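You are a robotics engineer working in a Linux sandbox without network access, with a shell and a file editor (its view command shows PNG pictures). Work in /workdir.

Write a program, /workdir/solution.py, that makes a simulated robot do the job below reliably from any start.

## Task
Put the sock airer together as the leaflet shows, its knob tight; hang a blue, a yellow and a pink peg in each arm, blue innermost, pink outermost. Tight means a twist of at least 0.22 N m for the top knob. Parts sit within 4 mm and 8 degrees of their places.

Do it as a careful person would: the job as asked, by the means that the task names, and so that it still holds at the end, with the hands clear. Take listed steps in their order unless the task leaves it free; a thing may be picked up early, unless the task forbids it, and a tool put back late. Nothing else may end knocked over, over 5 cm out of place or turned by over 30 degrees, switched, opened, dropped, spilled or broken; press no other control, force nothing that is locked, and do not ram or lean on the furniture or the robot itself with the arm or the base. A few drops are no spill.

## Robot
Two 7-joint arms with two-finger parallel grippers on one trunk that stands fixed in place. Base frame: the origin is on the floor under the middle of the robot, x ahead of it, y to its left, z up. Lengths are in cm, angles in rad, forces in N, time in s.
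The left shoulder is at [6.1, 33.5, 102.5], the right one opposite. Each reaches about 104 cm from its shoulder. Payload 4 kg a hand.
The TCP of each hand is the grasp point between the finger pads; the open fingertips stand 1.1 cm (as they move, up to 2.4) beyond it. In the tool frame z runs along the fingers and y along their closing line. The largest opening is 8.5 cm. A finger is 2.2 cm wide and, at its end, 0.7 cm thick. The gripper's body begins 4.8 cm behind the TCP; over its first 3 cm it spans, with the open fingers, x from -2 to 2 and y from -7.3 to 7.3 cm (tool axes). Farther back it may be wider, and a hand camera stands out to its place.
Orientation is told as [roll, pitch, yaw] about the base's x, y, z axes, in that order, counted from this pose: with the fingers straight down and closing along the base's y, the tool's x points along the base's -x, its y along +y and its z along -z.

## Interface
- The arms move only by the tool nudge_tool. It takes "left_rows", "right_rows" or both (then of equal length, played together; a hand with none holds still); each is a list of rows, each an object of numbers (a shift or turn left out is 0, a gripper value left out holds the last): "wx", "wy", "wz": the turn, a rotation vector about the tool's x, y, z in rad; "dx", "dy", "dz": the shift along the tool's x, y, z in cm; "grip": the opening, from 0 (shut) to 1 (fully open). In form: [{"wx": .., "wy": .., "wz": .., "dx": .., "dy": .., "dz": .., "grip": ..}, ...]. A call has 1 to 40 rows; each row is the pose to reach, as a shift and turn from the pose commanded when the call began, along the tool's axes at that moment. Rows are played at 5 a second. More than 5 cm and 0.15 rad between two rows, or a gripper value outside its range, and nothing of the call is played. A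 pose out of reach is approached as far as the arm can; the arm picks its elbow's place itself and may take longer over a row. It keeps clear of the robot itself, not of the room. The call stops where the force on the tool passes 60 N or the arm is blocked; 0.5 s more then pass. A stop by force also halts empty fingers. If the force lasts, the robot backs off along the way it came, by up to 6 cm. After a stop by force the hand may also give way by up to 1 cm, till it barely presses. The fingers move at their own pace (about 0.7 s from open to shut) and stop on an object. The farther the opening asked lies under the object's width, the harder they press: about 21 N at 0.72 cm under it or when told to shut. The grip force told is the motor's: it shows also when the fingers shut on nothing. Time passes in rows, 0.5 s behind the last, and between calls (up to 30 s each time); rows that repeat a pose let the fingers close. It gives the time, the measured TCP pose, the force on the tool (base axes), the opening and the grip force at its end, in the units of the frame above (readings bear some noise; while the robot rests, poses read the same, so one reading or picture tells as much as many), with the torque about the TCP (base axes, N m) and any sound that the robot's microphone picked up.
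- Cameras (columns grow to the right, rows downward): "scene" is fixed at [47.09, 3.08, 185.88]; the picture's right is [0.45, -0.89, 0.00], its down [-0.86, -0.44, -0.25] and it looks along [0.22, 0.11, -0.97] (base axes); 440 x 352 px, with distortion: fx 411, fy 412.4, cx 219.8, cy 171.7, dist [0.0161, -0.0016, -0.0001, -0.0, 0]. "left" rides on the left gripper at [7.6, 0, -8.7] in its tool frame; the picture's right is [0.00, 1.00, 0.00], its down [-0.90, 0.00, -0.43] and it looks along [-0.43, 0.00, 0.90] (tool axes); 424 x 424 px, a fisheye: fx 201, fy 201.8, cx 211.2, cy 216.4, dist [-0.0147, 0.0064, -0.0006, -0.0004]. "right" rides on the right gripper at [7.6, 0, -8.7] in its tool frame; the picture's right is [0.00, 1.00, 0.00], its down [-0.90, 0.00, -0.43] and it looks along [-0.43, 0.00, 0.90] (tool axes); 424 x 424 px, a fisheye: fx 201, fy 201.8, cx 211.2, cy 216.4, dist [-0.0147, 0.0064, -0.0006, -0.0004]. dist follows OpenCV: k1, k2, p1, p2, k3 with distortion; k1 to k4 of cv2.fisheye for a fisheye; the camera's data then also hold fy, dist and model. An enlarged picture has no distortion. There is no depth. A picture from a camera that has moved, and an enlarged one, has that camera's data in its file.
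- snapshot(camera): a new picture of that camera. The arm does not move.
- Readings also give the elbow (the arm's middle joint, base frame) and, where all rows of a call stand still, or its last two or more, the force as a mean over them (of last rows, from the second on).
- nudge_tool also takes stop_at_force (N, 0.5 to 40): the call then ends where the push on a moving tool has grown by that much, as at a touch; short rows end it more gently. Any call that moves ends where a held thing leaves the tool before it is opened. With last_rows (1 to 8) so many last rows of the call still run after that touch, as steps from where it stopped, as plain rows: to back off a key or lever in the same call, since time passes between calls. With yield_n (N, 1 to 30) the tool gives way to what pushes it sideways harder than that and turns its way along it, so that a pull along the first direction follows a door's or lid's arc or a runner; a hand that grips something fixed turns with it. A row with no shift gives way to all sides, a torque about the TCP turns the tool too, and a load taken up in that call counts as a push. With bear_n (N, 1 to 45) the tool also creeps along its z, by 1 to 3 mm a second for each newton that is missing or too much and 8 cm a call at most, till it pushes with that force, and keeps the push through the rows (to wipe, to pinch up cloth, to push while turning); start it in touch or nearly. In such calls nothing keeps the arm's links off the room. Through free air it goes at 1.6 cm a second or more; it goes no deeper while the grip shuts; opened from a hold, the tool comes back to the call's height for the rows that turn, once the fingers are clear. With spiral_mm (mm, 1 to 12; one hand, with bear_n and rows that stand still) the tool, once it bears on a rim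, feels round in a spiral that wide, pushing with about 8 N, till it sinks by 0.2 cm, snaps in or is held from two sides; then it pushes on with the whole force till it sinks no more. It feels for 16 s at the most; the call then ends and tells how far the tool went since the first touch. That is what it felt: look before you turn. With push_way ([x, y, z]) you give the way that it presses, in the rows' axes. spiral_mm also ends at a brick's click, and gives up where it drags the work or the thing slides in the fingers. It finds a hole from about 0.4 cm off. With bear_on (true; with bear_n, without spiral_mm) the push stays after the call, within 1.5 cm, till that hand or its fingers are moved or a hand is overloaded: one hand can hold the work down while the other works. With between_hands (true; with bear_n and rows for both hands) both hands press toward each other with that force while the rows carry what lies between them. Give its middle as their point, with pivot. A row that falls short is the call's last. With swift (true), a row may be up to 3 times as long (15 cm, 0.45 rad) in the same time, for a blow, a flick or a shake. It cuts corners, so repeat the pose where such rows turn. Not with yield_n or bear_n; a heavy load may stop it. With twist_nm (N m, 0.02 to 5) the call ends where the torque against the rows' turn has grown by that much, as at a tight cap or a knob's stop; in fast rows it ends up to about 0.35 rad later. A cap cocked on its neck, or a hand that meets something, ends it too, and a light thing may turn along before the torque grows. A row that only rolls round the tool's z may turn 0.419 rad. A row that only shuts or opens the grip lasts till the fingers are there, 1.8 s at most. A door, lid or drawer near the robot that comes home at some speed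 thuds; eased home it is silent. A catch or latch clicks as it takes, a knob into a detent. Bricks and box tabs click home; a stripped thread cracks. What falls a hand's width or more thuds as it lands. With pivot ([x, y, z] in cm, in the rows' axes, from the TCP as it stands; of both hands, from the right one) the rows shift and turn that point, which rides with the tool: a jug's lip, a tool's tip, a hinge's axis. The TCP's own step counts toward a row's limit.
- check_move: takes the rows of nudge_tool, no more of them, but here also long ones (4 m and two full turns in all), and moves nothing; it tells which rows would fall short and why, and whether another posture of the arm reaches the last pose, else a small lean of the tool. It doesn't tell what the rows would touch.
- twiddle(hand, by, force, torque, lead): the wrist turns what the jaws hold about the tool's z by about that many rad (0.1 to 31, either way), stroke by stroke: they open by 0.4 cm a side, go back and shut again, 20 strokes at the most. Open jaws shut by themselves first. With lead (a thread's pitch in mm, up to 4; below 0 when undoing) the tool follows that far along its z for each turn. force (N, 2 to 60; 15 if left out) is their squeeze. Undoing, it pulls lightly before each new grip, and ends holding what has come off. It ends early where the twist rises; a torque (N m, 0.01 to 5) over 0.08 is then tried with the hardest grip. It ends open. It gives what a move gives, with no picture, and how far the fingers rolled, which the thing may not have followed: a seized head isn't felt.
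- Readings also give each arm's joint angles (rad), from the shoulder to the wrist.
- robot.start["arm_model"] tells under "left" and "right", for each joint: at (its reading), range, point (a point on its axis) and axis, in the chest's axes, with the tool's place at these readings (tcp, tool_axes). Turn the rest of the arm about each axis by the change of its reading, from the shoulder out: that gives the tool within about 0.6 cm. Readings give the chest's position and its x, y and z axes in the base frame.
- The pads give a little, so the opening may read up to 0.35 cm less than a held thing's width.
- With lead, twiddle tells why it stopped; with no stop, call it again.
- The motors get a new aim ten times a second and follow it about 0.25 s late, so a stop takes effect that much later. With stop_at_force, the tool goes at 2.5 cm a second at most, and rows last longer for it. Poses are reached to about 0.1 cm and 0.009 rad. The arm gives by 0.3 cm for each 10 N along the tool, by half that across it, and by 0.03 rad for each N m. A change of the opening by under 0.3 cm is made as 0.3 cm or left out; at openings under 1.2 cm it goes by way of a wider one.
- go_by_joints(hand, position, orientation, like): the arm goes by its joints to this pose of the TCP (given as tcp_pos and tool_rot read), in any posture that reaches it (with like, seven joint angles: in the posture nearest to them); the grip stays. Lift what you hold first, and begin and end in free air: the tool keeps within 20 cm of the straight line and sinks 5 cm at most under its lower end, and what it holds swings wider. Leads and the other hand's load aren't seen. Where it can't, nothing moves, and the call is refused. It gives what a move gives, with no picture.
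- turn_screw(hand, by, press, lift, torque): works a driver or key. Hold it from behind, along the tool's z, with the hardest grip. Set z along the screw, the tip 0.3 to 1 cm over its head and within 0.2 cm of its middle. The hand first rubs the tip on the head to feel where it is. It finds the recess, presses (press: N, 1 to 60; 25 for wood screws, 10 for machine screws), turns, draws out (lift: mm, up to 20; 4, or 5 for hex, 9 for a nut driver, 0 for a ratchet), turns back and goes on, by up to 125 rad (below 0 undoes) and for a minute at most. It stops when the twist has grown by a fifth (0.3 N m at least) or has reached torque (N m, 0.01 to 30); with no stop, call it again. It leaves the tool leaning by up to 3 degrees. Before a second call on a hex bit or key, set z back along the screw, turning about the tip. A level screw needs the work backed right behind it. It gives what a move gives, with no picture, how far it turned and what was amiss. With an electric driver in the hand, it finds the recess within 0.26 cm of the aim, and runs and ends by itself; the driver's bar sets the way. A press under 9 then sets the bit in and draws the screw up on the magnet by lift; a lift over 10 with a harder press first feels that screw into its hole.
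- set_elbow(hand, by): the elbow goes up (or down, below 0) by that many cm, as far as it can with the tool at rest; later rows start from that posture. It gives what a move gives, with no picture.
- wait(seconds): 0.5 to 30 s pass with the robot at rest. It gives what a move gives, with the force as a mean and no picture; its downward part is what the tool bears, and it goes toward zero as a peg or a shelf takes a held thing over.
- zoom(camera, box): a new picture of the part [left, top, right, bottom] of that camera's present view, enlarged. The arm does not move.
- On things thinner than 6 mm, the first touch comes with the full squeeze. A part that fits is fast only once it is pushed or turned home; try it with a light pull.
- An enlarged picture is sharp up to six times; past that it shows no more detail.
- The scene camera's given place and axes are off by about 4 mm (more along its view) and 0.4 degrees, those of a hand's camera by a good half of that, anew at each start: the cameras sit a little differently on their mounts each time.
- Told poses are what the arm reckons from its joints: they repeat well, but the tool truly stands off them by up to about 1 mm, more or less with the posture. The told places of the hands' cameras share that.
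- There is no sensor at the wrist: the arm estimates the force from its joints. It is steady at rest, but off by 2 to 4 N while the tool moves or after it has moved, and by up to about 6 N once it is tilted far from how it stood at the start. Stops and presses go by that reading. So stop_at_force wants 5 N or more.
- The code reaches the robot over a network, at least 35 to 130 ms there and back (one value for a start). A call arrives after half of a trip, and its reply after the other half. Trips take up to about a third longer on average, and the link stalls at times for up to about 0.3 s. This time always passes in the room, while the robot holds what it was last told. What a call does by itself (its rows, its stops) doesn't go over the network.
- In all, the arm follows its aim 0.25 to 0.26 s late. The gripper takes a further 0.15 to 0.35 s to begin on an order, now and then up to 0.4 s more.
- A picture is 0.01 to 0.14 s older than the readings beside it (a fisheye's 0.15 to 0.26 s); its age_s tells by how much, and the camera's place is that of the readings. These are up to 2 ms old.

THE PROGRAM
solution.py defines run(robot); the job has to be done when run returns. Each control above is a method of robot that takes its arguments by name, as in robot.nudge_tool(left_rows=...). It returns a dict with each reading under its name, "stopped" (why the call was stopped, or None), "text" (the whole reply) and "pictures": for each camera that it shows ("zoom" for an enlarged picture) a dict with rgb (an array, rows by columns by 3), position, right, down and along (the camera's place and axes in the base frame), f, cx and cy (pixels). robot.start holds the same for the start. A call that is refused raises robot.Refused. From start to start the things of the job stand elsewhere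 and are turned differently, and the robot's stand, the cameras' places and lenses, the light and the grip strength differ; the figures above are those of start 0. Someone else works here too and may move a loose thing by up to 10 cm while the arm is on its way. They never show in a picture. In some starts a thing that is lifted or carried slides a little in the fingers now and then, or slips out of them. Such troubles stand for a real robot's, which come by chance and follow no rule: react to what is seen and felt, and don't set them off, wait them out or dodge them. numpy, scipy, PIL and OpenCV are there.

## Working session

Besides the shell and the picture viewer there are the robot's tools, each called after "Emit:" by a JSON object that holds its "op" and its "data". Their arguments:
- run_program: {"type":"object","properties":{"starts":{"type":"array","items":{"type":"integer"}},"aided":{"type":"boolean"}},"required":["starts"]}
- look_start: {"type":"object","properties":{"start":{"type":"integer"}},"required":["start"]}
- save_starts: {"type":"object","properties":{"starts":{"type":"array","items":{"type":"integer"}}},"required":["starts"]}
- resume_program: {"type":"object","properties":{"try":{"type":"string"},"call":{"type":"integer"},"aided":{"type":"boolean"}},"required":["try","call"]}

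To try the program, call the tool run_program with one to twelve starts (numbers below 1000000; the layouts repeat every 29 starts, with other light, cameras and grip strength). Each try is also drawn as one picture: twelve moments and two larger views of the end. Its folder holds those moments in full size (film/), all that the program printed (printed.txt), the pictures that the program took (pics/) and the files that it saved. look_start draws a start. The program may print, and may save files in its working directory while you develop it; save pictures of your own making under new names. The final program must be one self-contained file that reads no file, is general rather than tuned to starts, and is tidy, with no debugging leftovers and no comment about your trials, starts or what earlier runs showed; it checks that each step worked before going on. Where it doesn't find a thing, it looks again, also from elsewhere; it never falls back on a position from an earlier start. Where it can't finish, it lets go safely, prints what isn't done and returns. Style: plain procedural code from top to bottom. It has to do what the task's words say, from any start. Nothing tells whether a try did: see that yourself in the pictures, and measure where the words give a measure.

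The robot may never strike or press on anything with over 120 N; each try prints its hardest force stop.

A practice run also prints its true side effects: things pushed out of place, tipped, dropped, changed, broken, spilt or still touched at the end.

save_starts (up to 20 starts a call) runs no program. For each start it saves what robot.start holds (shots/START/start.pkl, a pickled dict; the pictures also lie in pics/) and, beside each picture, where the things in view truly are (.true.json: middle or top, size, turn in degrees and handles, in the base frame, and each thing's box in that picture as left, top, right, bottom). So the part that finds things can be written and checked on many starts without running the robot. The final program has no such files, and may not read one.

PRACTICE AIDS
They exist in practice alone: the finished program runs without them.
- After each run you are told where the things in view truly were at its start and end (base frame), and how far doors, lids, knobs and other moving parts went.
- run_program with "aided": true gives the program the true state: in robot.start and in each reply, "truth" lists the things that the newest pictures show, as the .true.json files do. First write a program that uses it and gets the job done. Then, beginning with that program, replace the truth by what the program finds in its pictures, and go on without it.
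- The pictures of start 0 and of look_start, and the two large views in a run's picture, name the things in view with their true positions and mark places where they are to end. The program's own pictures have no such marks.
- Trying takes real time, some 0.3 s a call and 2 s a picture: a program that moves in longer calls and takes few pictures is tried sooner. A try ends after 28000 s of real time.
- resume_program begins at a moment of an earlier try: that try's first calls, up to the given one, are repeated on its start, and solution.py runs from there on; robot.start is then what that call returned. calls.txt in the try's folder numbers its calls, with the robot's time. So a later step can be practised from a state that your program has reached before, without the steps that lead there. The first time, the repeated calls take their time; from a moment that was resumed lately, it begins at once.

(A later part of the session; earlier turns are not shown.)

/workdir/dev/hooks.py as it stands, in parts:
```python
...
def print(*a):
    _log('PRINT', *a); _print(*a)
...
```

```bash
cd /workdir; cat > dev/q8.py <<'E'
import glob,re,sys,numpy as np
first={}
for d in sorted(glob.glob('/workdir/runs/0*')):
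    try: T=open(d+'/log.txt').read()
    except: continue
    if '048_start311' in d: continue
    for st in re.split(r'(?=^ *\d+ +\d+ (?:STEP|way))',T,flags=re.M)[1:]:
        L=st.split('\n')
        if ' peg ' not in L[0] or ' g0 ' not in L[0] or 'HANDOVER' in L[0]: continue
        name=L[0].split()[3]
        P=[np.array(re.findall(r'\[(.*?)\]',l)[-1].split(),float) for l in L if 'off seat' in l]
        P=[p for p in P if abs(p[:2]).max()<4]
        if not P: continue
        r=[float(l.split()[-1]) for l in L if ' rise ' in l]
        q=re.search(r'host \w+ q(\S+) e(\S+)',st)
        first.setdefault(name,[]).append((P[0][2],bool(r) and r[0]<9,float(q.group(1)),float(q.group(2))))
        if (len(P)>1 and P[1][2]>3.0) or not r or r[0]>9 or max(np.hypot(*p[:2]) for p in P)>.8: print(d[-12:-9]+d[-4:],L[0].split()[0],name[0],'q'+q.group(1),' '.join('%.2f/%.1f'%(p[2],np.hypot(*p[:2])) for p in P),'->',r[:1])
for n,v in first.items():
    v=np.array(v); print(n,np.percentile(v[v[:,1]>0,0],[10,50,90,98,100]).round(2),'q',np.percentile(v[:,2],[0,2,5,10,50]),'e',np.percentile(v[:,3],[0,2,5,10,50]))
E
python dev/q8.py | cut -c1-150
```

```text
037t123 585 b q0.90 4.43/0.1 -> []
037t123 628 b q0.90 3.75/0.1 3.68/0.2 3.69/0.3 3.62/0.5 -0.85/0.5 -> []
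037t123 757 y q0.83 3.91/0.1 3.16/0.1 -0.35/0.3 -> [0.05]
037t123 878 p q0.68 3.75/0.1 3.38/0.2 -0.51/0.3 -> [0.29]
037t123 910 p q0.83 4.00/0.1 3.62/0.2 -0.31/0.3 -> [0.06]
037t126 541 y q0.81 4.02/0.1 3.69/0.0 -0.17/0.3 -> [0.0]
037t126 605 y q0.79 4.04/0.0 3.65/0.3 -0.21/0.5 -> [0.05]
037t126 669 p q0.85 3.93/0.1 3.58/0.1 -0.31/0.3 -> [0.0]
037t132 527 b q0.87 4.21/0.1 3.63/0.1 -0.19/0.2 -> [0.1]
037t132 633 y q0.81 4.21/0.1 3.62/0.2 -0.30/0.3 -> [0.08]
037t132 672 y q0.81 4.03/0.1 3.69/0.2 -0.23/0.3 -> [0.0]
037t132 795 p q0.76 4.11/0.1 3.65/0.1 -0.21/0.2 -> [0.06]
037t133 906 p q0.79 4.01/0.1 3.59/0.1 -0.38/0.2 -> [0.0]
037t133 939 p q0.72 3.99/0.1 3.60/0.2 3.30/0.2 3.03/0.5 -0.32/0.4 -> [0.0]
037t134 538 y q0.77 3.98/0.1 3.60/0.1 -0.19/0.1 -> [0.0]
037t136 437 b q0.87 4.40/0.0 -> []
037t136 450 b q0.87 4.40/0.1 -> []
037t136 616 p q0.74 3.67/0.1 3.24/0.2 -0.43/0.3 -> [0.34]
037t136 648 p q0.68 3.79/0.1 3.59/0.1 3.40/0.3 2.49/0.4 -0.35/0.3 -> [0.0]
037t140 755 p q0.88 3.99/0.1 3.65/0.1 -0.26/0.3 -> [0.21]
037t140 849 p q0.78 3.88/0.1 3.24/0.2 -0.20/1.0 -> [0.75]
037t141 610 p q0.82 3.82/0.1 3.51/0.2 -0.31/0.3 -> [0.0]
037t210 360 b q0.79 3.93/0.1 3.23/0.2 -0.47/0.3 -> [0.0]
037t210 453 b q0.88 3.64/0.1 3.57/0.2 3.65/0.3 3.57/0.3 3.54/0.2 -0.75/0.3 -> []
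037t210 783 p q0.62 4.27/0.1 -> []
037t235 461 b q0.85 4.38/0.1 4.34/0.1 -> []
037t235 776 p q0.42 4.23/0.0 4.12/0.2 -> []
037t235 793 p q0.39 4.17/0.1 4.10/0.2 -> []
037t235 810 p q0.41 3.48/0.2 -0.43/0.3 -> [inf]
037t235 854 p q0.73 3.65/0.1 3.43/0.1 -0.42/0.4 -> [0.1]
037t237 612 p q0.46 4.02/0.1 3.48/0.0 -0.23/0.2 -> [0.22]
037t237 678 p q0.82 4.03/0.1 2.39/0.1 -0.33/0.3 -> [inf]
048t300 912 p q0.69 3.88/0.1 3.46/0.1 -0.51/0.2 -> [0.02]
048t301 496 y q0.79 3.92/0.1 3.28/0.0 -0.21/0.2 -> [0.03]
048t301 560 y q0.79 4.14/0.1 3.60/0.1 -0.22/0.2 -> [0.01]
048t301 593 y q0.83 4.35/0.1 -> []
048t301 699 p q0.85 4.05/0.1 3.14/0.3 -0.41/0.5 -> [0.17]
048t302 523 y q0.81 4.15/0.1 3.24/0.0 -0.16/0.2 -> [0.0]
048t303 453 b q0.69 4.55/0.0 -> []
048t303 619 p q0.58 3.91/0.2 3.42/0.3 3.25/0.5 -0.41/0.5 -> [0.0]
048t303 723 p q0.60 3.96/0.1 2.45/0.2 -0.31/0.3 -> [inf]
048t303 839 p q0.64 4.02/0.1 3.64/0.2 -0.26/0.4 -> [0.38]
048t304 526 b q0.77 4.39/0.0 4.37/0.2 -> []
048t304 543 b q0.77 4.37/0.1 4.31/0.1 -> []
048t304 560 b q0.77 4.29/0.2 4.29/0.2 -> []
048t304 577 b q0.73 4.29/0.1 4.27/0.1 -> []
048t304 594 b q0.76 4.28/0.2 4.25/0.2 -> []
048t304 611 b q0.74 4.28/0.2 4.26/0.3 -> []
048t304 628 b q0.76 4.29/0.2 4.28/0.2 -> []
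048t304 643 b q0.74 4.29/0.2 4.26/0.3 -> []
048t304 660 b q0.74 4.28/0.2 4.28/0.2 -> []
048t304 717 b q0.82 4.50/0.1 -> []
048t304 730 b q0.84 4.55/0.0 -> []
048t304 743 b q0.84 4.24/0.3 -0.06/0.2 -> [inf]
048t304 911 p q0.57 3.85/0.1 3.07/0.1 -0.35/0.2 -> [0.0]
048t305 492 y q0.80 4.21/0.1 3.41/0.1 0.74/0.2 -0.22/0.2 -> [0.0]
048t305 654 p q0.67 3.93/0.1 3.34/0.2 -0.44/0.4 -> [0.0]
048t306 533 y q0.76 4.02/0.2 3.58/0.1 3.52/0.3 -0.11/0.1 -> [0.0]
048t306 629 p q0.74 3.86/0.1 3.53/0.1 -0.29/0.3 -> [0.08]
048t307 610 y q0.85 3.93/0.1 3.42/0.3 -0.47/0.5 -> [0.04]
048t307 735 p q0.78 3.98/0.1 3.52/0.3 -0.38/0.5 -> [0.11]
048t308 717 y q0.82 4.08/0.1 3.53/0.1 3.43/0.3 -0.10/0.2 -> [0.0]
048t308 857 p q0.86 3.83/0.1 3.22/0.2 -0.53/0.4 -> [0.16]
048t309 533 b q0.69 3.99/0.1 3.92/0.1 -0.64/0.1 -> [0.0]
048t309 629 y q0.68 3.87/0.1 3.83/0.1 3.77/0.2 3.82/0.3 3.85/0.3 3.85/0.3 3.80/0.2 3.88/0.5 3.86/0.4 3.87/0.6 -> []
048t309 679 y q0.70 3.87/0.1 3.86/0.1 3.83/0.3 3.90/0.3 3.89/0.2 3.90/0.2 3.77/0.4 3.81/0.5 3.81/0.2 3.84/0.4 -> []
048t309 729 y q0.69 3.94/0.1 3.91/0.0 3.83/0.2 3.90/0.2 3.87/0.2 3.88/0.1 3.79/0.5 3.88/0.4 3.85/0.4 3.90/0.4 -> []
048t309 779 y q0.66 3.94/0.1 3.92/0.1 3.85/0.2 3.89/0.4 3.88/0.0 3.89/0.3 3.77/0.4 3.89/0.5 3.84/0.2 3.88/0.5 -> []
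048t309 952 p q0.70 4.03/0.1 3.42/0.1 -0.27/0.3 -> [0.0]
048t310 692 p q0.61 4.41/0.1 -> []
048t310 705 p q0.64 4.02/0.2 3.68/0.2 -0.26/0.3 -> [0.07]
049t311 629 p q0.82 3.86/0.1 3.65/0.1 -0.27/0.3 -> [0.0]
049t312 483 y q0.88 4.18/0.1 3.30/0.0 -0.23/0.3 -> [0.0]
049t313 493 y q0.82 3.98/0.1 3.61/0.2 -0.23/0.3 -> [0.0]
049t313 724 p q0.76 3.84/0.1 3.24/0.2 -0.63/0.8 -> [0.18]
049t314 642 p q0.70 3.75/0.1 3.40/0.2 2.85/0.4 2.28/0.4 -0.53/0.5 -> [0.08]
049t314 681 p q0.82 4.03/0.1 3.65/0.1 -0.27/0.2 -> [0.06]
049t316 528 y q0.83 3.88/0.1 3.27/0.1 -0.25/0.4 -> [0.0]
049t317 857 p q0.78 4.04/0.2 2.90/0.0 2.40/0.4 2.36/0.4 2.18/0.4 2.00/0.5 -0.81/1.1 -> [0.22]
049t317 967 p q0.69 3.80/0.1 3.39/0.2 -0.39/0.4 -> [0.31]
049t318 710 b q0.82 4.47/0.2 -> []
049t318 864 p q0.83 3.99/0.1 3.61/0.1 3.34/0.2 3.05/0.3 -0.24/0.3 -> [0.0]
049t319 809 p q0.81 3.79/0.1 3.32/0.1 -0.58/0.3 -> [0.0]
049t321 512 y q0.86 4.01/0.1 3.14/0.1 -0.30/0.4 -> [0.0]
049t321 606 p q0.83 3.95/0.1 3.51/0.2 2.96/0.4 -0.46/0.4 -> [0.05]
049t322 803 p q0.46 3.62/0.1 3.21/0.2 2.15/0.6 2.06/0.6 1.85/0.7 1.76/0.7 -0.97/1.0 -> [0.07]
052t315 511 y q0.71 4.34/0.1 -> []
052t323 650 p q0.76 3.59/0.1 3.43/0.2 3.25/0.3 3.21/0.1 -0.44/0.3 -> [0.08]
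052t324 407 b q0.83 4.00/0.1 3.66/0.2 3.30/0.3 -0.25/0.4 -> [0.0]
052t324 694 p q0.69 4.13/0.2 3.50/0.4 -0.43/0.6 -> [0.19]
052t325 363 b q0.88 4.07/0.1 3.30/0.1 -0.15/0.3 -> [0.02]
052t326 606 p q0.74 4.05/0.1 3.61/0.1 -0.31/0.3 -> [0.0]
052t328 611 p q0.84 4.06/0.1 3.71/0.2 3.58/0.3 2.26/0.2 -0.11/0.2 -> [0.0]
052t328 710 p q0.79 3.96/0.1 3.35/0.1 -0.42/0.3 -> [0.11]
052t329 336 b q0.83 4.13/0.1 3.70/0.1 3.56/0.3 -0.06/0.2 -> [0.0]
052t329 372 b q0.76 4.01/0.1 3.72/0.1 -0.25/0.3 -> [0.0]
052t329 621 p q0.60 4.14/0.0 4.07/0.1 4.01/0.3 4.08/0.3 -> []
052t330 581 p q0.84 4.22/0.2 3.72/0.1 -0.18/0.3 -> [0.0]
052t331 595 p q0.85 4.08/0.1 3.57/0.1 -0.32/0.2 -> [0.0]
054t334 687 y q0.69 4.46/0.0 -> []
054t334 852 p q0.69 3.97/0.1 3.63/0.1 -0.29/0.3 -> [0.05]
054t335 684 p q0.81 3.72/0.2 3.24/0.2 3.15/0.4 0.62/0.3 -0.46/0.3 -> [0.0]
054t335 726 p q0.78 3.92/0.1 3.59/0.1 3.19/0.2 2.93/0.3 2.54/0.2 2.33/0.2 -0.31/0.4 -> [0.04]
054t337 649 p q0.74 4.20/0.1 3.61/0.4 2.99/0.6 2.39/0.6 -0.36/0.6 -> [0.07]
054t337 688 p q0.78 3.52/0.1 3.37/0.1 -0.58/0.8 -> [0.28]
054t339 620 p q0.75 3.99/0.1 3.26/0.1 -0.33/0.3 -> [0.11]
054t340 467 b q0.86 4.11/0.1 3.67/0.2 3.57/0.2 -0.19/0.3 -> [0.0]
054t340 758 p q0.79 4.12/0.1 3.60/0.2 -0.27/0.3 -> [0.0]
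054t340 793 p q0.43 4.00/0.1 3.96/0.1 3.97/0.4 3.97/0.8 3.62/1.4 0.45/1.1 0.02/2.2 -0.03/2.1 -> [inf]
054t340 1007 p q0.78 4.31/0.0 -> []
054t341 392 b q0.86 4.25/0.1 3.37/0.1 2.94/0.2 -0.08/0.2 -> [0.05]
054t341 427 b q0.82 3.89/0.1 3.39/0.3 -0.25/0.5 -> [0.04]
054t341 584 y q0.68 4.18/0.1 3.61/0.3 -0.24/0.5 -> [0.09]
054t341 650 p q0.81 4.11/0.0 3.66/0.1 -0.25/0.3 -> [0.0]
054t342 386 b q0.87 4.16/0.1 3.51/0.2 -0.26/0.3 -> [0.09]
054t343 610 p q0.72 3.96/0.0 3.48/0.1 1.23/0.2 -0.29/0.3 -> [0.0]
054t344 370 b q0.85 4.04/0.0 3.66/0.0 -0.20/0.1 -> [0.0]
054t344 788 p q0.74 3.62/0.2 2.50/0.1 2.24/0.3 2.17/0.4 2.13/0.3 2.10/0.4 -1.02/0.9 -> [0.05]
054t344 836 p q0.81 3.96/0.1 2.85/0.1 2.33/0.4 2.23/0.4 2.12/0.7 1.96/0.6 -1.00/1.4 -> [0.04]
054t344 918 p q0.78 3.44/0.1 2.22/0.2 1.83/0.9 1.55/1.4 1.24/1.5 0.94/1.7 -1.20/1.7 -> [0.45]
054t345 740 p q0.76 4.29/0.0 -> []
054t345 806 p q0.70 4.00/0.2 3.39/0.2 -0.32/0.4 -> [0.11]
blue [3.23 3.81 4.18 4.26 4.34] q [0.4  0.7  0.73 0.76 0.84] e [ 6.4 18.  19.1 20.4 24.9]
yellow [3.54 3.77 4.1  4.18 4.26] q [0.56   0.6252 0.679  0.7    0.8   ] e [10.1   14.296 16.29  16.98  22.1  ]
pink [3.44 3.71 4.03 4.16 4.22] q [0.39   0.43   0.4995 0.59   0.75  ] e [ 2.3    4.19   6.185  9.17  15.8  ]
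```

```bash
cd /workdir; ls; ls src; wc -l src/*; cat src/70_act.py
```

```text
dev
pics
runs
shots
solution.py
src
start0
00_head.py
10_models.py
12_parts.py
20_fit.py
30_robot.py
40_survey.py
50_plan.py
60_move.py
70_act.py
   164 src/00_head.py
    47 src/10_models.py
   114 src/12_parts.py
   174 src/20_fit.py
   290 src/30_robot.py
   387 src/40_survey.py
   320 src/50_plan.py
   242 src/60_move.py
   519 src/70_act.py
  2257 total
# ---------------------------------------------------------------- taking and passing parts

def holder_of(part):
    return next(hand for hand, load in state["load"].items() if load and load["part"] is part)


def squared(kind, hold, way, width):
    """How a part lies in the tool's frame once the pads have pressed it flat and to the middle."""
    closing = hold[1, :3]
    face = np.sign(closing) * (np.abs(closing) == np.abs(closing).max())
    if (kind == "knob" and width > 3) or (kind == "arm" and width > 2):
        face = unit(closing * ((1, 1, 0) if kind == "knob" else (0, 1, 1)))
    hold = turned_about(pose((fingertip(width) - 0.7) * Z), turn_onto(hold[:3, :3] @ face, Y), hold)
    return shifted(hold, -apply(hold @ way, (fingertip(width) - 0.7) * Z)[1] * Y)


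def inspect(hand, part):
    measure_load(hand, part)
    if part["kind"] == "arm":
        measure_roll(hand, part)


def let_go(hand, room=FINGER_ROOM, distance=4.0):
    state["load"][hand] = None
    grip(hand, reading(hand, "opening") + room)
    state["aim"][hand] = tool(hand)
    withdraw(hand, distance)


def close_on(hand, part, grasp, measure):
    """From just before a grasp, goes in, makes sure that the part is still there, and shuts the fingers."""
    table = state["grasps"][part["kind"]]
    way, width = table["poses"][grasp], table["widths"][grasp]
    state["tried"].append(part["pose"] @ way)
    try:
        settle(hand, part["pose"] @ way @ pose(-3.5 * Z))
        press(hand, state["aim"][hand] @ pose(3.5 * Z), 8)
        measure(hand, part)
        distance, angle = apart(part["pose"] @ way, tool(hand))
        if distance > 0.6 or angle > 0.25:
            raise Setback(f"the {hand} hand did not get round the {part['name']}")
        grip(hand, 0)
        if abs(reading(hand, "opening") - width + 0.1) > 0.45:
            grip(hand, max(width, reading(hand, "opening")) + FINGER_ROOM)
            raise Setback(f"the {hand} hand did not get hold of the {part['name']}")
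    except Setback:
        withdraw(hand, 6)
        raise
    state["tried"].pop()
    hold = squared(part["kind"], inverse(tool(hand)) @ part["pose"], way, width)
    state["load"][hand] = {"part": part, "width": width, "hold": hold}
    part.update(status="held", pose=tool(hand) @ hold)


def take(part, where):
    """Takes hold of a loose part by a grasp from which it can be brought to that pose, and tells by which hand."""
    kind, table = part["kind"], state["grasps"][part["kind"]]
    for _ in range(3):
        planned, way = part["pose"], best_way(part, where, table, picking_costs(part))
        if not np.isfinite(way["cost"]):
            overlook(min(HANDS, key=lambda one: length(planned[:3, 3] - SHOULDER[one])), planned[:3, 3])
            raise Setback(f"no hand can take the {part['name']}")
        hand, grasp = way["hand"], way["grasp"]
        park(OTHER[hand])
        state["tried"].append(planned @ table["poses"][grasp])
        travel(hand, drawn_in(hand, state["tried"][-1] @ HOVER))
        grip(hand, table["openings"][grasp])
        measure_loose(hand, part)
        state["tried"].pop()
        distance, angle = apart(planned, part["pose"])
        if distance < 0.4 and angle < 0.1:
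            break
    close_on(hand, part, grasp, measure_loose)
    return hand


def pick_up(part, where):
    hand = take(part, where)
    stood = part["pose"][2, 3]
    if part["kind"] in HOLDERS and part["pose"][2, 2] > 0.9:
        while part["pose"][2, 3] < stood + 1.5:
            slide(hand, drawn_in(hand, shifted(state["aim"][hand], 2.8 * Z)), 0.4)
    else:
        withdraw(hand, 2.2, 0.4)
    inspect(hand, part)


def present_grasp(part):
    """The grasp by which a part is held, as a table of one."""
    load = state["load"][holder_of(part)]
    return grasp_table(part["kind"], [(inverse(load["hold"]), load["width"], load["width"] + FINGER_ROOM, 0.0)])


def hand_over(part, way):
    giver = holder_of(part)
    taker, table = OTHER[giver], state["grasps"][part["kind"]]
    state["tried"].append(way["meeting"] @ table["poses"][way["taken"]])
    travel(giver, way["meeting"] @ inverse(state["load"][giver]["hold"]))
    measure_load(giver, part)
    grip(taker, table["openings"][way["taken"]])
    travel(taker, part["pose"] @ table["poses"][way["taken"]] @ HOVER)
    measure_load(taker, part)
    state["tried"].pop()
    close_on(taker, part, way["taken"], measure_load)
    let_go(giver, distance=7.0)
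    park(giver)
    inspect(taker, part)


def put_down(part):
    """Lowers a held part onto a free spot of a board, as flat as may be, and lets it go."""
    hand, solids = holder_of(part), obstacles(part)
    body, middle = body_of(hand), state["load"][hand]["hold"] @ pose(SHAPES[part["kind"]]["middle"])
    turns = [facing(0 * Z, heading * DEG, lean * DEG) @ spin(roll * DEG)
             for heading in range(0, 360, 30) for lean in (0, 25, 50) for roll in range(0, 360 if lean else 1, 90)]
    turns = np.array([shifted(one, Z * (BOARD - corners(placed(one, body))[..., 2].min())) for one in turns])
    poses = np.concatenate([shifted(turns, apply(board["pose"], (x, y, 0)) * (1, 1, 0))
                            for board in state["things"][:2] for x in range(-9, 10, 3) for y in range(9, 25, 3)])
    costs = strain(hand, poses) + (poses @ middle)[:, 2, 3] + poses[:, 2, 2]
    likely = np.argsort(costs)[:1500]
    upright = solids[corners(solids)[..., 2].max(1) > BOARD + 0.1]
    room = gaps(placed(poses[likely], body), upright, 4.0).reshape(len(likely), -1).min(1)
    best = poses[likely[np.argmin(costs[likely] + 0.6 * (4 - room) ** 2)]]
    park(OTHER[hand])
    travel(hand, shifted(best, 3 * Z))
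    press(hand, shifted(best, -1.2 * Z), 6, 0.2)
    lose(part)
    let_go(hand, 3.0)


# ---------------------------------------------------------------- fitting parts

TOUCH = 7
# For each part: the push that takes it home, the hardest push that the airer stands there, the height above
# home under which it stays in by itself, and the point of it that ends where it first met its host.
PUSH = {"post": 14, "hub": 24, "arm": 12, "blue peg": 17, "yellow peg": 17, "pink peg": 14}
HARDEST = {"post": 30, "hub": 38, "arm": 24, "blue peg": 38, "yellow peg": 38, "pink peg": 20}
SECURE = {"post": 1.2, "hub": 1.3, "arm": 0.9, "knob": 1.08, "peg": 3.5}
MOUTH = {"post": 3 * Z, "hub": 0.5 * Z, "arm": TENON * X - 0.4 * Z, "knob": 1.4 * Z, "peg": -1.4 * Z}
# Where the fingertips may press on each kind of part, and how far apart.
CROWNS = {"post": (17.9 * Z, 0.0), "hub": (1.1 * Z, 3.0), "arm": (TENON * X + 0.4 * Z, 0.0), "peg": (0 * Z, 0.0)}
FLUSH, HOME = 0.2, 0.28
SAG = {"blue peg": 0.1, "yellow peg": 0.17, "pink peg": 0.24}  # of the airer, under a hand that barely presses
TIGHT = 0.3


def place_foot(seat, foot):
    """Slides the foot, which is too heavy for a stretched arm to lift, to where both hands reach the airer well."""
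    site = building_site(foot)
    site = min((site @ spin(k * np.pi / 2) for k in range(4)), key=lambda one: apart(one, foot["pose"])[1])
    distance, angle = apart(site, foot["pose"])
    if distance > 1 or angle > 0.1:
        hand = take(foot, site)
        start, goal = state["aim"][hand], site @ inverse(state["load"][hand]["hold"])
        eased = [shifted(one, 0.6 * Z) for one in [start] * 3 + steps(start, goal, 1.0)]
        follow(hand, eased + steps(eased[-1], goal, 0.25) + [goal])
        foot.update(pose=pose([*foot["pose"][:2, 3], TABLE], levelled("foot", foot["pose"])[:3, :3]), status="loose")
        let_go(hand)
        measure_loose(hand, foot)
    foot["status"] = "fitted"
    seat.update(part=foot, done=True)


def vantage(hand, part, seat, over):
    """Of some tool poses near this one, that from which the camera sees most round the seat's mouth."""
    model, pieces = host_shape(seat)
    mouth = apply(seat_pose(seat), MOUTH[part["kind"]])
    others, solids = solids_of(present_but(part, *pieces), "core"), obstacles()

    def merit(offset):
        where = shifted(over, offset)
        eye = where @ state["mount"][hand]
        glance = turn_onto(Z, unit(apply(inverse(eye), mouth)))
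        screens = placed(where, np.r_[finger_screens(reading(hand, "opening")), body_of(hand)[14:]])
        view = blank_view(eye @ pose(rotation=turn(glance)), np.r_[others, grown(screens, 0.15)])
        points, *_, lengths = visible_edges(model, pieces[0]["pose"], view)
        shown = np.log(lengths @ np.exp(-(length(apply(pieces[0]["pose"], points) - mouth) / 5) ** 2) + 0.01)
        room = clearance(placed(where, body_of(hand)), solids, 1.0)
        trouble = 0.1 * length(offset) + 0.1 * strain(hand, where) + exposure(where) + failures(where)
        return shown + 2 * room - trouble - 5 * max(length(glance) - 0.7, 0)

    offsets = [rise * Z + radius * turn(Z * k * np.pi / 6) @ X
               for rise in (0, 2.5) for radius in (0, 2.5, 5, 7.5, 10) for k in range(12 if radius else 1)]
    return shifted(over, max(offsets, key=merit))


def height_held(part, seat):
    """How far a held part is above its place."""
    mouth = MOUTH[part["kind"]]
    return apply(part["pose"], mouth)[2] - apply(seat_pose(seat), mouth)[2] + SAG.get(part["name"], 0)


def askew(part, seat):
    """Whether a part leans too much to be in its seat; a peg's lean is hard to tell once its shank is hidden."""
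    return part["pose"][:3, 2] @ seat_pose(seat)[:3, 2] < np.cos((30 if part["kind"] == "peg" else 8) * DEG)


def push(part, seat, force, farthest=np.inf):
    """Pushes a held part down toward its place, and looks whether it has shifted in the fingers."""
    hand, depth = holder_of(part), min(max(height_held(part, seat), 0) + 0.3 + GIVE * force, farthest)
    press(hand, shifted(state["aim"][hand], -depth * Z), force, max(depth / 38, 0.2))
    measure_load(hand, part, may_swing=part["kind"] != "peg" or height_held(part, seat) < -0.5)


def work_in(part, seat):
    """Pushes a part home that has found its way in; where it sticks, rocks it and keeps each lean that helps."""
    hand, force = holder_of(part), PUSH[part["name"]]
    mouth, began = seat_pose(seat) @ pose(MOUTH[part["kind"]]), tool(hand)[:3, 3]
    push(part, seat, force)
    for count, lean in enumerate(angle * axis for angle in (0.035, 0.07) for axis in (Y, X, -X, -Y)):
        before = height_held(part, seat)
        if not HOME < before < ENTRY[part["kind"]] - 0.3 or askew(part, seat):
            return
        drift = (tool(hand)[:3, 3] - began) * (1, 1, 0)
        aim = shifted(state["aim"][hand], -unit(drift) * max(length(drift) - 0.8, 0))
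        follow(hand, [turned_about(mouth, lean, aim)] * 2)
        push(part, seat, force + count / 12 * (HARDEST[part["name"]] - force))
        if height_held(part, seat) > max(before - 0.2, HOME):
            follow(hand, [turned_about(mouth, -lean, state["aim"][hand])] * 2)


def comes_free(part, seat):
    """Lifts a held part a little and tells whether its host stays behind; if not, sets both down again."""
    hand, (model, pieces) = holder_of(part), host_shape(seat)
    if part["kind"] == "arm":
        # A tenon that leans is jammed until it is set upright.
        mouth = pose(apply(seat_pose(seat), MOUTH["arm"]))
        slide(hand, turned_about(mouth, turn_onto(part["pose"][:3, 2], Z), state["aim"][hand]), 0.4)
    slide(hand, shifted(state["aim"][hand], 1.4 * Z), 0.4)
    view = screened(close_up(hand, pieces[0]), *pieces)
    layers = layers_for(pieces[0], view)
    stayed, lifted = (locate(model, [shifted(pieces[0]["pose"], z * Z)], view, layers, 0.2, BUILT) for z in (0, 1.2))
    free = lifted.share < max(stayed.share + 0.05, SEEN)
    if not free:
        push(part, seat, PUSH[part["name"]])
    return free


def push_in(part, seat, position, misses):
    """Brings a held part over its seat and pushes it in; after misses it aims a little aside."""
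    hand, kind = holder_of(part), part["kind"]

    def tool_at(height):
        return shifted(like_poses(kind, seat_pose(seat))[position], height * Z) @ inverse(state["load"][hand]["hold"])

    state["tried"].append(vantage(hand, part, seat, tool_at(ENTRY[kind] + 1.3)))
    travel(hand, state["tried"][-1])
    measure_host(hand, seat)
    state["tried"].pop()
    (inspect if misses else measure_load)(hand, part)
    if apart(tool_at(0), tool(hand))[1] > 0.25:
        return False
    if apart(tool_at(ENTRY[kind] + 1.3), tool(hand))[0] > 3:
        travel(hand, tool_at(ENTRY[kind] + 1.3))
        measure_load(hand, part)
    aside = 0.08 * np.sqrt(misses) * turn(2.4 * misses * Z) @ X
    if kind == "peg" and misses % 2:
        # Between the dark fingers a peg looks slimmer, and so farther off, than it is.
        aside += 0.2 * np.sqrt(misses) * unit(apply(part["pose"], -6 * Z) - camera_pose(hand)[:3, 3]) * (1, 1, 0)
    settle(hand, shifted(tool_at(ENTRY[kind] + 0.5), aside))
    over = state["aim"][hand]
    # An arm that lands on the rim swings between the pads before the push is felt, so it goes only a short way.
    push(part, seat, TOUCH, 1.25 if kind == "arm" else np.inf)
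    if -0.7 < height_held(part, seat) < ENTRY[kind] - (0.12 if kind == "peg" else 0.33) and not askew(part, seat):
        if kind != "knob" and height_held(part, seat) > 0.15:
            work_in(part, seat)
        if (height_held(part, seat) < SECURE[kind] and not askew(part, seat)) or not comes_free(part, seat):
            return True
    slide(hand, shifted(over, 0.9 * Z), 0.4)
    return False


def fit_held(part, seat):
    """Gets a held part into its seat, passing it from hand to hand if need be."""
    misses = 0
    for _ in range(9):
        hand = holder_of(part)
        so_far = np.array([[0 if one == hand else np.inf] for one in HANDS])
        way = best_way(part, seat_pose(seat), present_grasp(part), so_far)
        if way["meeting"] is not None:
            hand_over(part, way)
        elif way["position"] is None:
            break
        elif push_in(part, seat, way["position"], misses):
            part.update(status="fitted", host=seat["host"]["part"])
            seat["part"] = part
            let_go(hand)
            return hand
        else:
            misses += 1
    put_down(part)
    raise Setback(f"the {part['name']} has to be taken anew")


def feel_height(hand, part, home):
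    """Presses on a part with the fingertips, and tells how far above their pose at home it stops them."""
    force = PUSH[part["name"]]
    settle(hand, shifted(home, (SECURE[part["kind"]] + 1) * Z))
    over = state["aim"][hand]
    press(hand, shifted(home, -(0.3 + GIVE * force) * Z), force, 0.25)
    rise = tool(hand)[2, 3] - home[2, 3] + SAG.get(part["name"], 0)
    slide(hand, over, 1.0)
    return rise


def bear_down(hand, touch, force):
    """From that tool pose, keeps up a push for some seconds; it aims within the foot's rim, lest the airer tip."""
    lever = apply(touch, fingertip(0) * Z) - state["seats"][0]["part"]["pose"][:3, 3]
    back = unit(lever - unit(lever * (1, 1, 0)) * min(length(lever[:2]), 7))
    settle(hand, shifted(touch, 0.5 * back))
    start = state["aim"][hand]
    call("nudge_tool", **rows_for(hand, [start] * 30), bear_n=force, push_way=(-back @ start[:3, :3]).tolist())
    for _ in range(4):
        if (tool(hand) - start)[:3, 3] @ back < 1:
            follow(hand, [shifted(state["aim"][hand], min(0.8 * k, 2.4) * back) for k in range(1, 7)])
    state["aim"][hand] = tool(hand)


def tamp(part, seat):
    """Pushes a part down with the fingertips, and tells by touch how far it still stands above its place."""
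    kind = part["kind"]
    crown, opening = CROWNS[kind]
    ways = [(shifted(way, 0.6 * unit(way[:3, 2] * (1, 1, 0))), *rest) for angle in range(0, 180, 30)
            for way, *rest in fan(crown, turn(Z * angle * DEG) @ X, -Z, opening, [0.0], 30, room=0)]
    table = grasp_table(kind, ways)
    base = table["seating"] + failures(seat_pose(seat) @ table["poses"])
    costs = stance_costs(table, seat_pose(seat), obstacles(part), base, 5)
    side, best = np.unravel_index(costs.argmin(), costs.shape)
    hand, way = HANDS[side], table["poses"][best]
    park(OTHER[hand])
    state["tried"].append(seat_pose(seat) @ way)
    travel(hand, drawn_in(hand, shifted(state["tried"][-1], (SECURE[kind] + 2.5) * Z)))
    grip(hand, 6.0)
    measure_host(hand, seat)
    if kind == "peg" and np.isinf(height_in_seat(hand, part, seat)):
        not_found(part)
    state["tried"].pop()
    grip(hand, opening)
    home = seat_pose(seat) @ way
    rise = feel_height(hand, part, home)
    for force, enough in ((30, FLUSH), (34, HOME)):
        if rise > enough:
            bear_down(hand, shifted(home, rise * Z), force)
            rise = feel_height(hand, part, home)
    return rise


def check_home(hand, part, seat):
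    """Makes sure that a part sits all the way down; hand is that which has just let it go, if any."""
    enough = 2 * FLUSH if part["kind"] == "post" else FLUSH
    if hand and height_held(part, seat) < HOME and height_in_seat(hand, part, seat) < enough:
        return
    rise = tamp(part, seat)
    if not -0.7 <= rise <= HOME + 0.05 * part["misses"]:
        not_found(part, surely=rise < -0.7)


def on_knob(hand, knob):
    """The upright tool pose that holds the knob's flanks, with the wrist wound back."""
    point = knob["pose"][:3, 3] + Z * (0.4 + fingertip(4.05))
    return facing(point, heading_of(hand, point)) @ spin(-1.8)


def roll(hand, angle, count, **options):
    """Rolls the tool; tells whether the twist rose to that of a tight knob."""
    rows = [{"wz": angle * (k + 1) / count} for k in range(count)]
    stopped = call("nudge_tool", **{f"{hand}_rows": rows}, twist_nm=TIGHT, **options)["stopped"]
    return "torque" in (stopped or "")


def tighten(knob, seat):
    """Screws the knob down until a slow turn meets the twist wanted."""
    hand = min(HANDS, key=lambda one: strain(one, shifted(on_knob(one, knob), 2 * Z)))
    park(OTHER[hand])
    for _ in range(8):
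        grip(hand, 6.0)
        travel(hand, drawn_in(hand, shifted(on_knob(hand, knob), 3.5 * Z)))
        rise = height_in_seat(hand, knob, seat)
        if np.isinf(rise):
            not_found(knob)
        knob["pose"] = seat_pose(seat) @ pose(rise * Z)
        settle(hand, shifted(on_knob(hand, knob), 2 * Z))
        settle(hand, on_knob(hand, knob))
        grip(hand, 0)
        if rise > 0.55:
            roll(hand, 3.6, 24, bear_n=8)
        resisted = "twist" in (call("twiddle", hand=hand, by=31, lead=1.25, torque=TIGHT)["stopped"] or "")
        if resisted:
            grip(hand, 0)
        tight = resisted and roll(hand, 0.6, 30)
        let_go(hand)
        slide(hand, state["aim"][hand] @ spin(-0.6 * SIDE[hand] * reading(hand, "joint angles")[6]))
        if tight and height_in_seat(hand, knob, seat) < HOME:
            return
    raise Setback("the knob is not tight")


def do_step(seats):
    """Fills one of several like seats, and checks it."""
    name = seats[0]["name"]
    parts = things("held") or [thing for thing in things("loose") if thing["name"] == name]
    hand, seat = None, next((seat for seat in seats if seat["part"]), None)
    if not seat and not parts:
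        raise Setback(f"no {name} is to be seen")
    if name == "foot":
        return place_foot(seats[0], parts[0])
    if not seat:
        part = parts[0]
        if part["status"] == "loose":
            part, part["seat"] = next_pair(parts, seats)
            pick_up(part, seat_pose(part["seat"]))
        seat = part["seat"]
        hand = fit_held(part, seat)
    if name == "knob":
        tighten(seat["part"], seat)
    else:
        check_home(hand, seat["part"], seat)
    seat["part"]["pose"], seat["done"] = seat_pose(seat), True


# ---------------------------------------------------------------- the job

LEEWAYS = (0.0, 0.06, -0.05)


def look_around(name, attempt):
    """Takes the hands out of the way and surveys the table; a missing part is also sought from nearby."""
    leeway = LEEWAYS[(attempt - 1) % len(LEEWAYS)]
    for hand in HANDS:
        if state["load"][hand]:
            travel(hand, viewpoint(hand, apply(bench_frame(), (-28 * SIDE[hand], 10, 0))))
        else:
            park(hand, (85 - 25 * (attempt % 2 == 0)) * DEG)
    survey(look("scene", table_middle(), 70, 14), leeway)
    for hand, x, y in itertools.product(HANDS, (28, 8), (8, 26)):
        if missing(name) and not things("held"):
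            overlook(hand, apply(bench_frame(), (-x * SIDE[hand], y, 0)), leeway)


def get_ready():
    """Finds all things and makes the three cameras agree."""
    list_things()
    for hand in HANDS:
        if not swing_over(hand, rest_pose(hand)):
            glide(hand, thinned(sweep(hand, state["aim"][hand], rest_pose(hand))))
    scene = look("scene", table_middle(), 70, 14)
    find_boards(scene)
    balance_by_boards(scene)
    state["leaflet"] = find_leaflet(scene)
    survey(scene)
    if things("missing"):
        survey(scene, min(LEEWAYS))
    state["leaflet"] = find_leaflet(scene)
    boards = sorted(things("loose", kind="board"), key=lambda board: (inverse(bench_frame()) @ board["pose"])[0, 3])
    for hand, board in zip(HANDS, boards):
        for spot, enough in (((0, 14, 0), CLEARLY_SEEN), ((0, 24, 0), CLEARLY_SEEN), ((12, 20, 0), SEEN)):
            if align_by_fingers(hand, apply(board["pose"], spot)) > enough:
                break
        else:
            raise Setback(f"the {hand} camera does not show its fingers")
        overlook(hand, apply(board["pose"], (0, 12, 0)))
    model = joined([(SHAPES["board"], board["pose"]) for board in boards])
    align(scene, model, np.eye(4), 2.0, (0.6, 0.6, 1.0, 0.01, 0.01, 0.01))
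    for post in things("loose", kind="post"):
        if post["standing"]:
            add_thing("stand", "brown", post["pose"], "fixed")
    if not things("missing"):
        state["first view"] = {**scene, "things": [dict(thing) for thing in things("loose")]}


def undone():
    return [seat for seat in state["seats"] if not seat["done"]]


def build():
    """Fills the seats in their order, looking again after each setback."""
    in_a_row, in_all = 0, 0
    while undone() and in_a_row < 12 and in_all < 50:
        name = undone()[0]["name"]
        try:
            for part in things("held"):
                if part["name"] != name or in_a_row % 3 == 0:
                    put_down(part)
            if in_a_row:
                look_around(name, in_a_row)
            do_step([seat for seat in undone() if seat["name"] == name])
            in_a_row = 0
        except Setback as trouble:
            print(f"Trying again: {trouble}.")
            in_a_row, in_all = in_a_row + 1, in_all + 1


def clear_away():
    """Lays down what is still held, and takes the hands away from the airer."""
    for part in things("held"):
        put_down(part)
    for hand in HANDS:
        park(hand)


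def succeeds(stage):
    for _ in range(3):
        try:
            stage()
            return True
        except Setback as trouble:
            print(f"Trying again: {trouble}.")
    return False


def run(robot):
    wake(robot)
    state["grasps"] = {kind: grasp_table(kind, grasp_list(kind)) for kind in SYMMETRY}
    state["seats"] = list_seats()
    if succeeds(get_ready):
        build()
        succeeds(clear_away)
    left_over = [seat["name"] for seat in undone()]
    print("Not done: " + ", ".join(left_over) if left_over else "The sock airer is complete.")
```

```bash
cd /workdir; grep -n "ENTRY" src/*.py | head; cat dev/build.py; cat dev/q8.py; cat dev/q4.py; df -h /workdir | tail -1
```

```text
src/50_plan.py:9:ENTRY = {"foot": 0.0, "post": 3.0, "hub": 4.4, "arm": 2.0, "knob": 1.4, "peg": 4.6}
src/50_plan.py:164:    return np.array([stance_costs(table, one, obstacles(part), table["seating"], ENTRY[part["kind"]] + room, stretch_cost)
src/60_move.py:237:    guesses = [home @ pose(rise * Z) @ spin(yaw) for rise in np.arange(0, ENTRY[kind], 0.5) for yaw in yaws]
src/70_act.py:212:        if not HOME < before < ENTRY[part["kind"]] - 0.3 or askew(part, seat):
src/70_act.py:246:    state["tried"].append(vantage(hand, part, seat, tool_at(ENTRY[kind] + 1.3)))
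src/70_act.py:253:    if apart(tool_at(ENTRY[kind] + 1.3), tool(hand))[0] > 3:
src/70_act.py:254:        travel(hand, tool_at(ENTRY[kind] + 1.3))
src/70_act.py:260:    settle(hand, shifted(tool_at(ENTRY[kind] + 0.5), aside))
src/70_act.py:264:    if -0.7 < height_held(part, seat) < ENTRY[kind] - (0.12 if kind == "peg" else 0.33) and not askew(part, seat):
"""build.py final | dev [maxsteps] [run step]"""
import os,sys,glob,pickle,zlib,base64
src=''.join(open(f).read() for f in sorted(glob.glob('/workdir/src/[0-9]*.py')))
if sys.argv[1]=='dev':
    res=''
    if len(sys.argv)>3:
        c,s=pickle.load(open(f'/workdir/runs/{sys.argv[3]}/z.pkl','rb'))['states'][int(sys.argv[4])]; print('call',c); res=base64.b64encode(zlib.compress(s)).decode()
    src+=open('/workdir/dev/hooks.py').read()+f'_MAXSTEPS={sys.argv[2] if len(sys.argv)>2 else 60}\n_RESUME={res!r}\n_DROP={os.environ.get("DROP","")!r}\n'
compile(src,'s','exec'); open('/workdir/solution.py','w').write(src)
import glob,re,sys,numpy as np
first={}
for d in sorted(glob.glob('/workdir/runs/0*')):
    try: T=open(d+'/log.txt').read()
    except: continue
    if '048_start311' in d: continue
    for st in re.split(r'(?=^ *\d+ +\d+ (?:STEP|way))',T,flags=re.M)[1:]:
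        L=st.split('\n')
        if ' peg ' not in L[0] or ' g0 ' not in L[0] or 'HANDOVER' in L[0]: continue
        name=L[0].split()[3]
        P=[np.array(re.findall(r'\[(.*?)\]',l)[-1].split(),float) for l in L if 'off seat' in l]
        P=[p for p in P if abs(p[:2]).max()<4]
        if not P: continue
        r=[float(l.split()[-1]) for l in L if ' rise ' in l]
        q=re.search(r'host \w+ q(\S+) e(\S+)',st)
        first.setdefault(name,[]).append((P[0][2],bool(r) and r[0]<9,float(q.group(1)),float(q.group(2))))
        if (len(P)>1 and P[1][2]>3.0) or not r or r[0]>9 or max(np.hypot(*p[:2]) for p in P)>.8: print(d[-12:-9]+d[-4:],L[0].split()[0],name[0],'q'+q.group(1),' '.join('%.2f/%.1f'%(p[2],np.hypot(*p[:2])) for p in P),'->',r[:1])
for n,v in first.items():
    v=np.array(v); print(n,np.percentile(v[v[:,1]>0,0],[10,50,90,98,100]).round(2),'q',np.percentile(v[:,2],[0,2,5,10,50]),'e',np.percentile(v[:,3],[0,2,5,10,50]))
"""steps with repeated tries"""
import glob,re,sys
for pre in sys.argv[1:]:
  for d in sorted(glob.glob('/workdir/runs/%s*'%pre)):
    for st in re.split(r'(?=^ *\d+ +\d+ STEP)',open(d+'/log.txt').read(),flags=re.M)[1:]:
        ways=[l for l in st.split('\n') if ' way ' in l and ' g0 ' in l and 'HANDOVER' not in l]
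        ho=sum(' g0 ' in l and 'HANDOVER' in l for l in st.split('\n'))
        if len(ways)>2 or ho>1: print(d[-12:],st.split()[0],'tries',len(ways),'handovers',ho,re.sub(' +',' ',ways[0].split('way')[1]) if ways else '')
/dev/vda        252G  4.3G   77G   6% /
```

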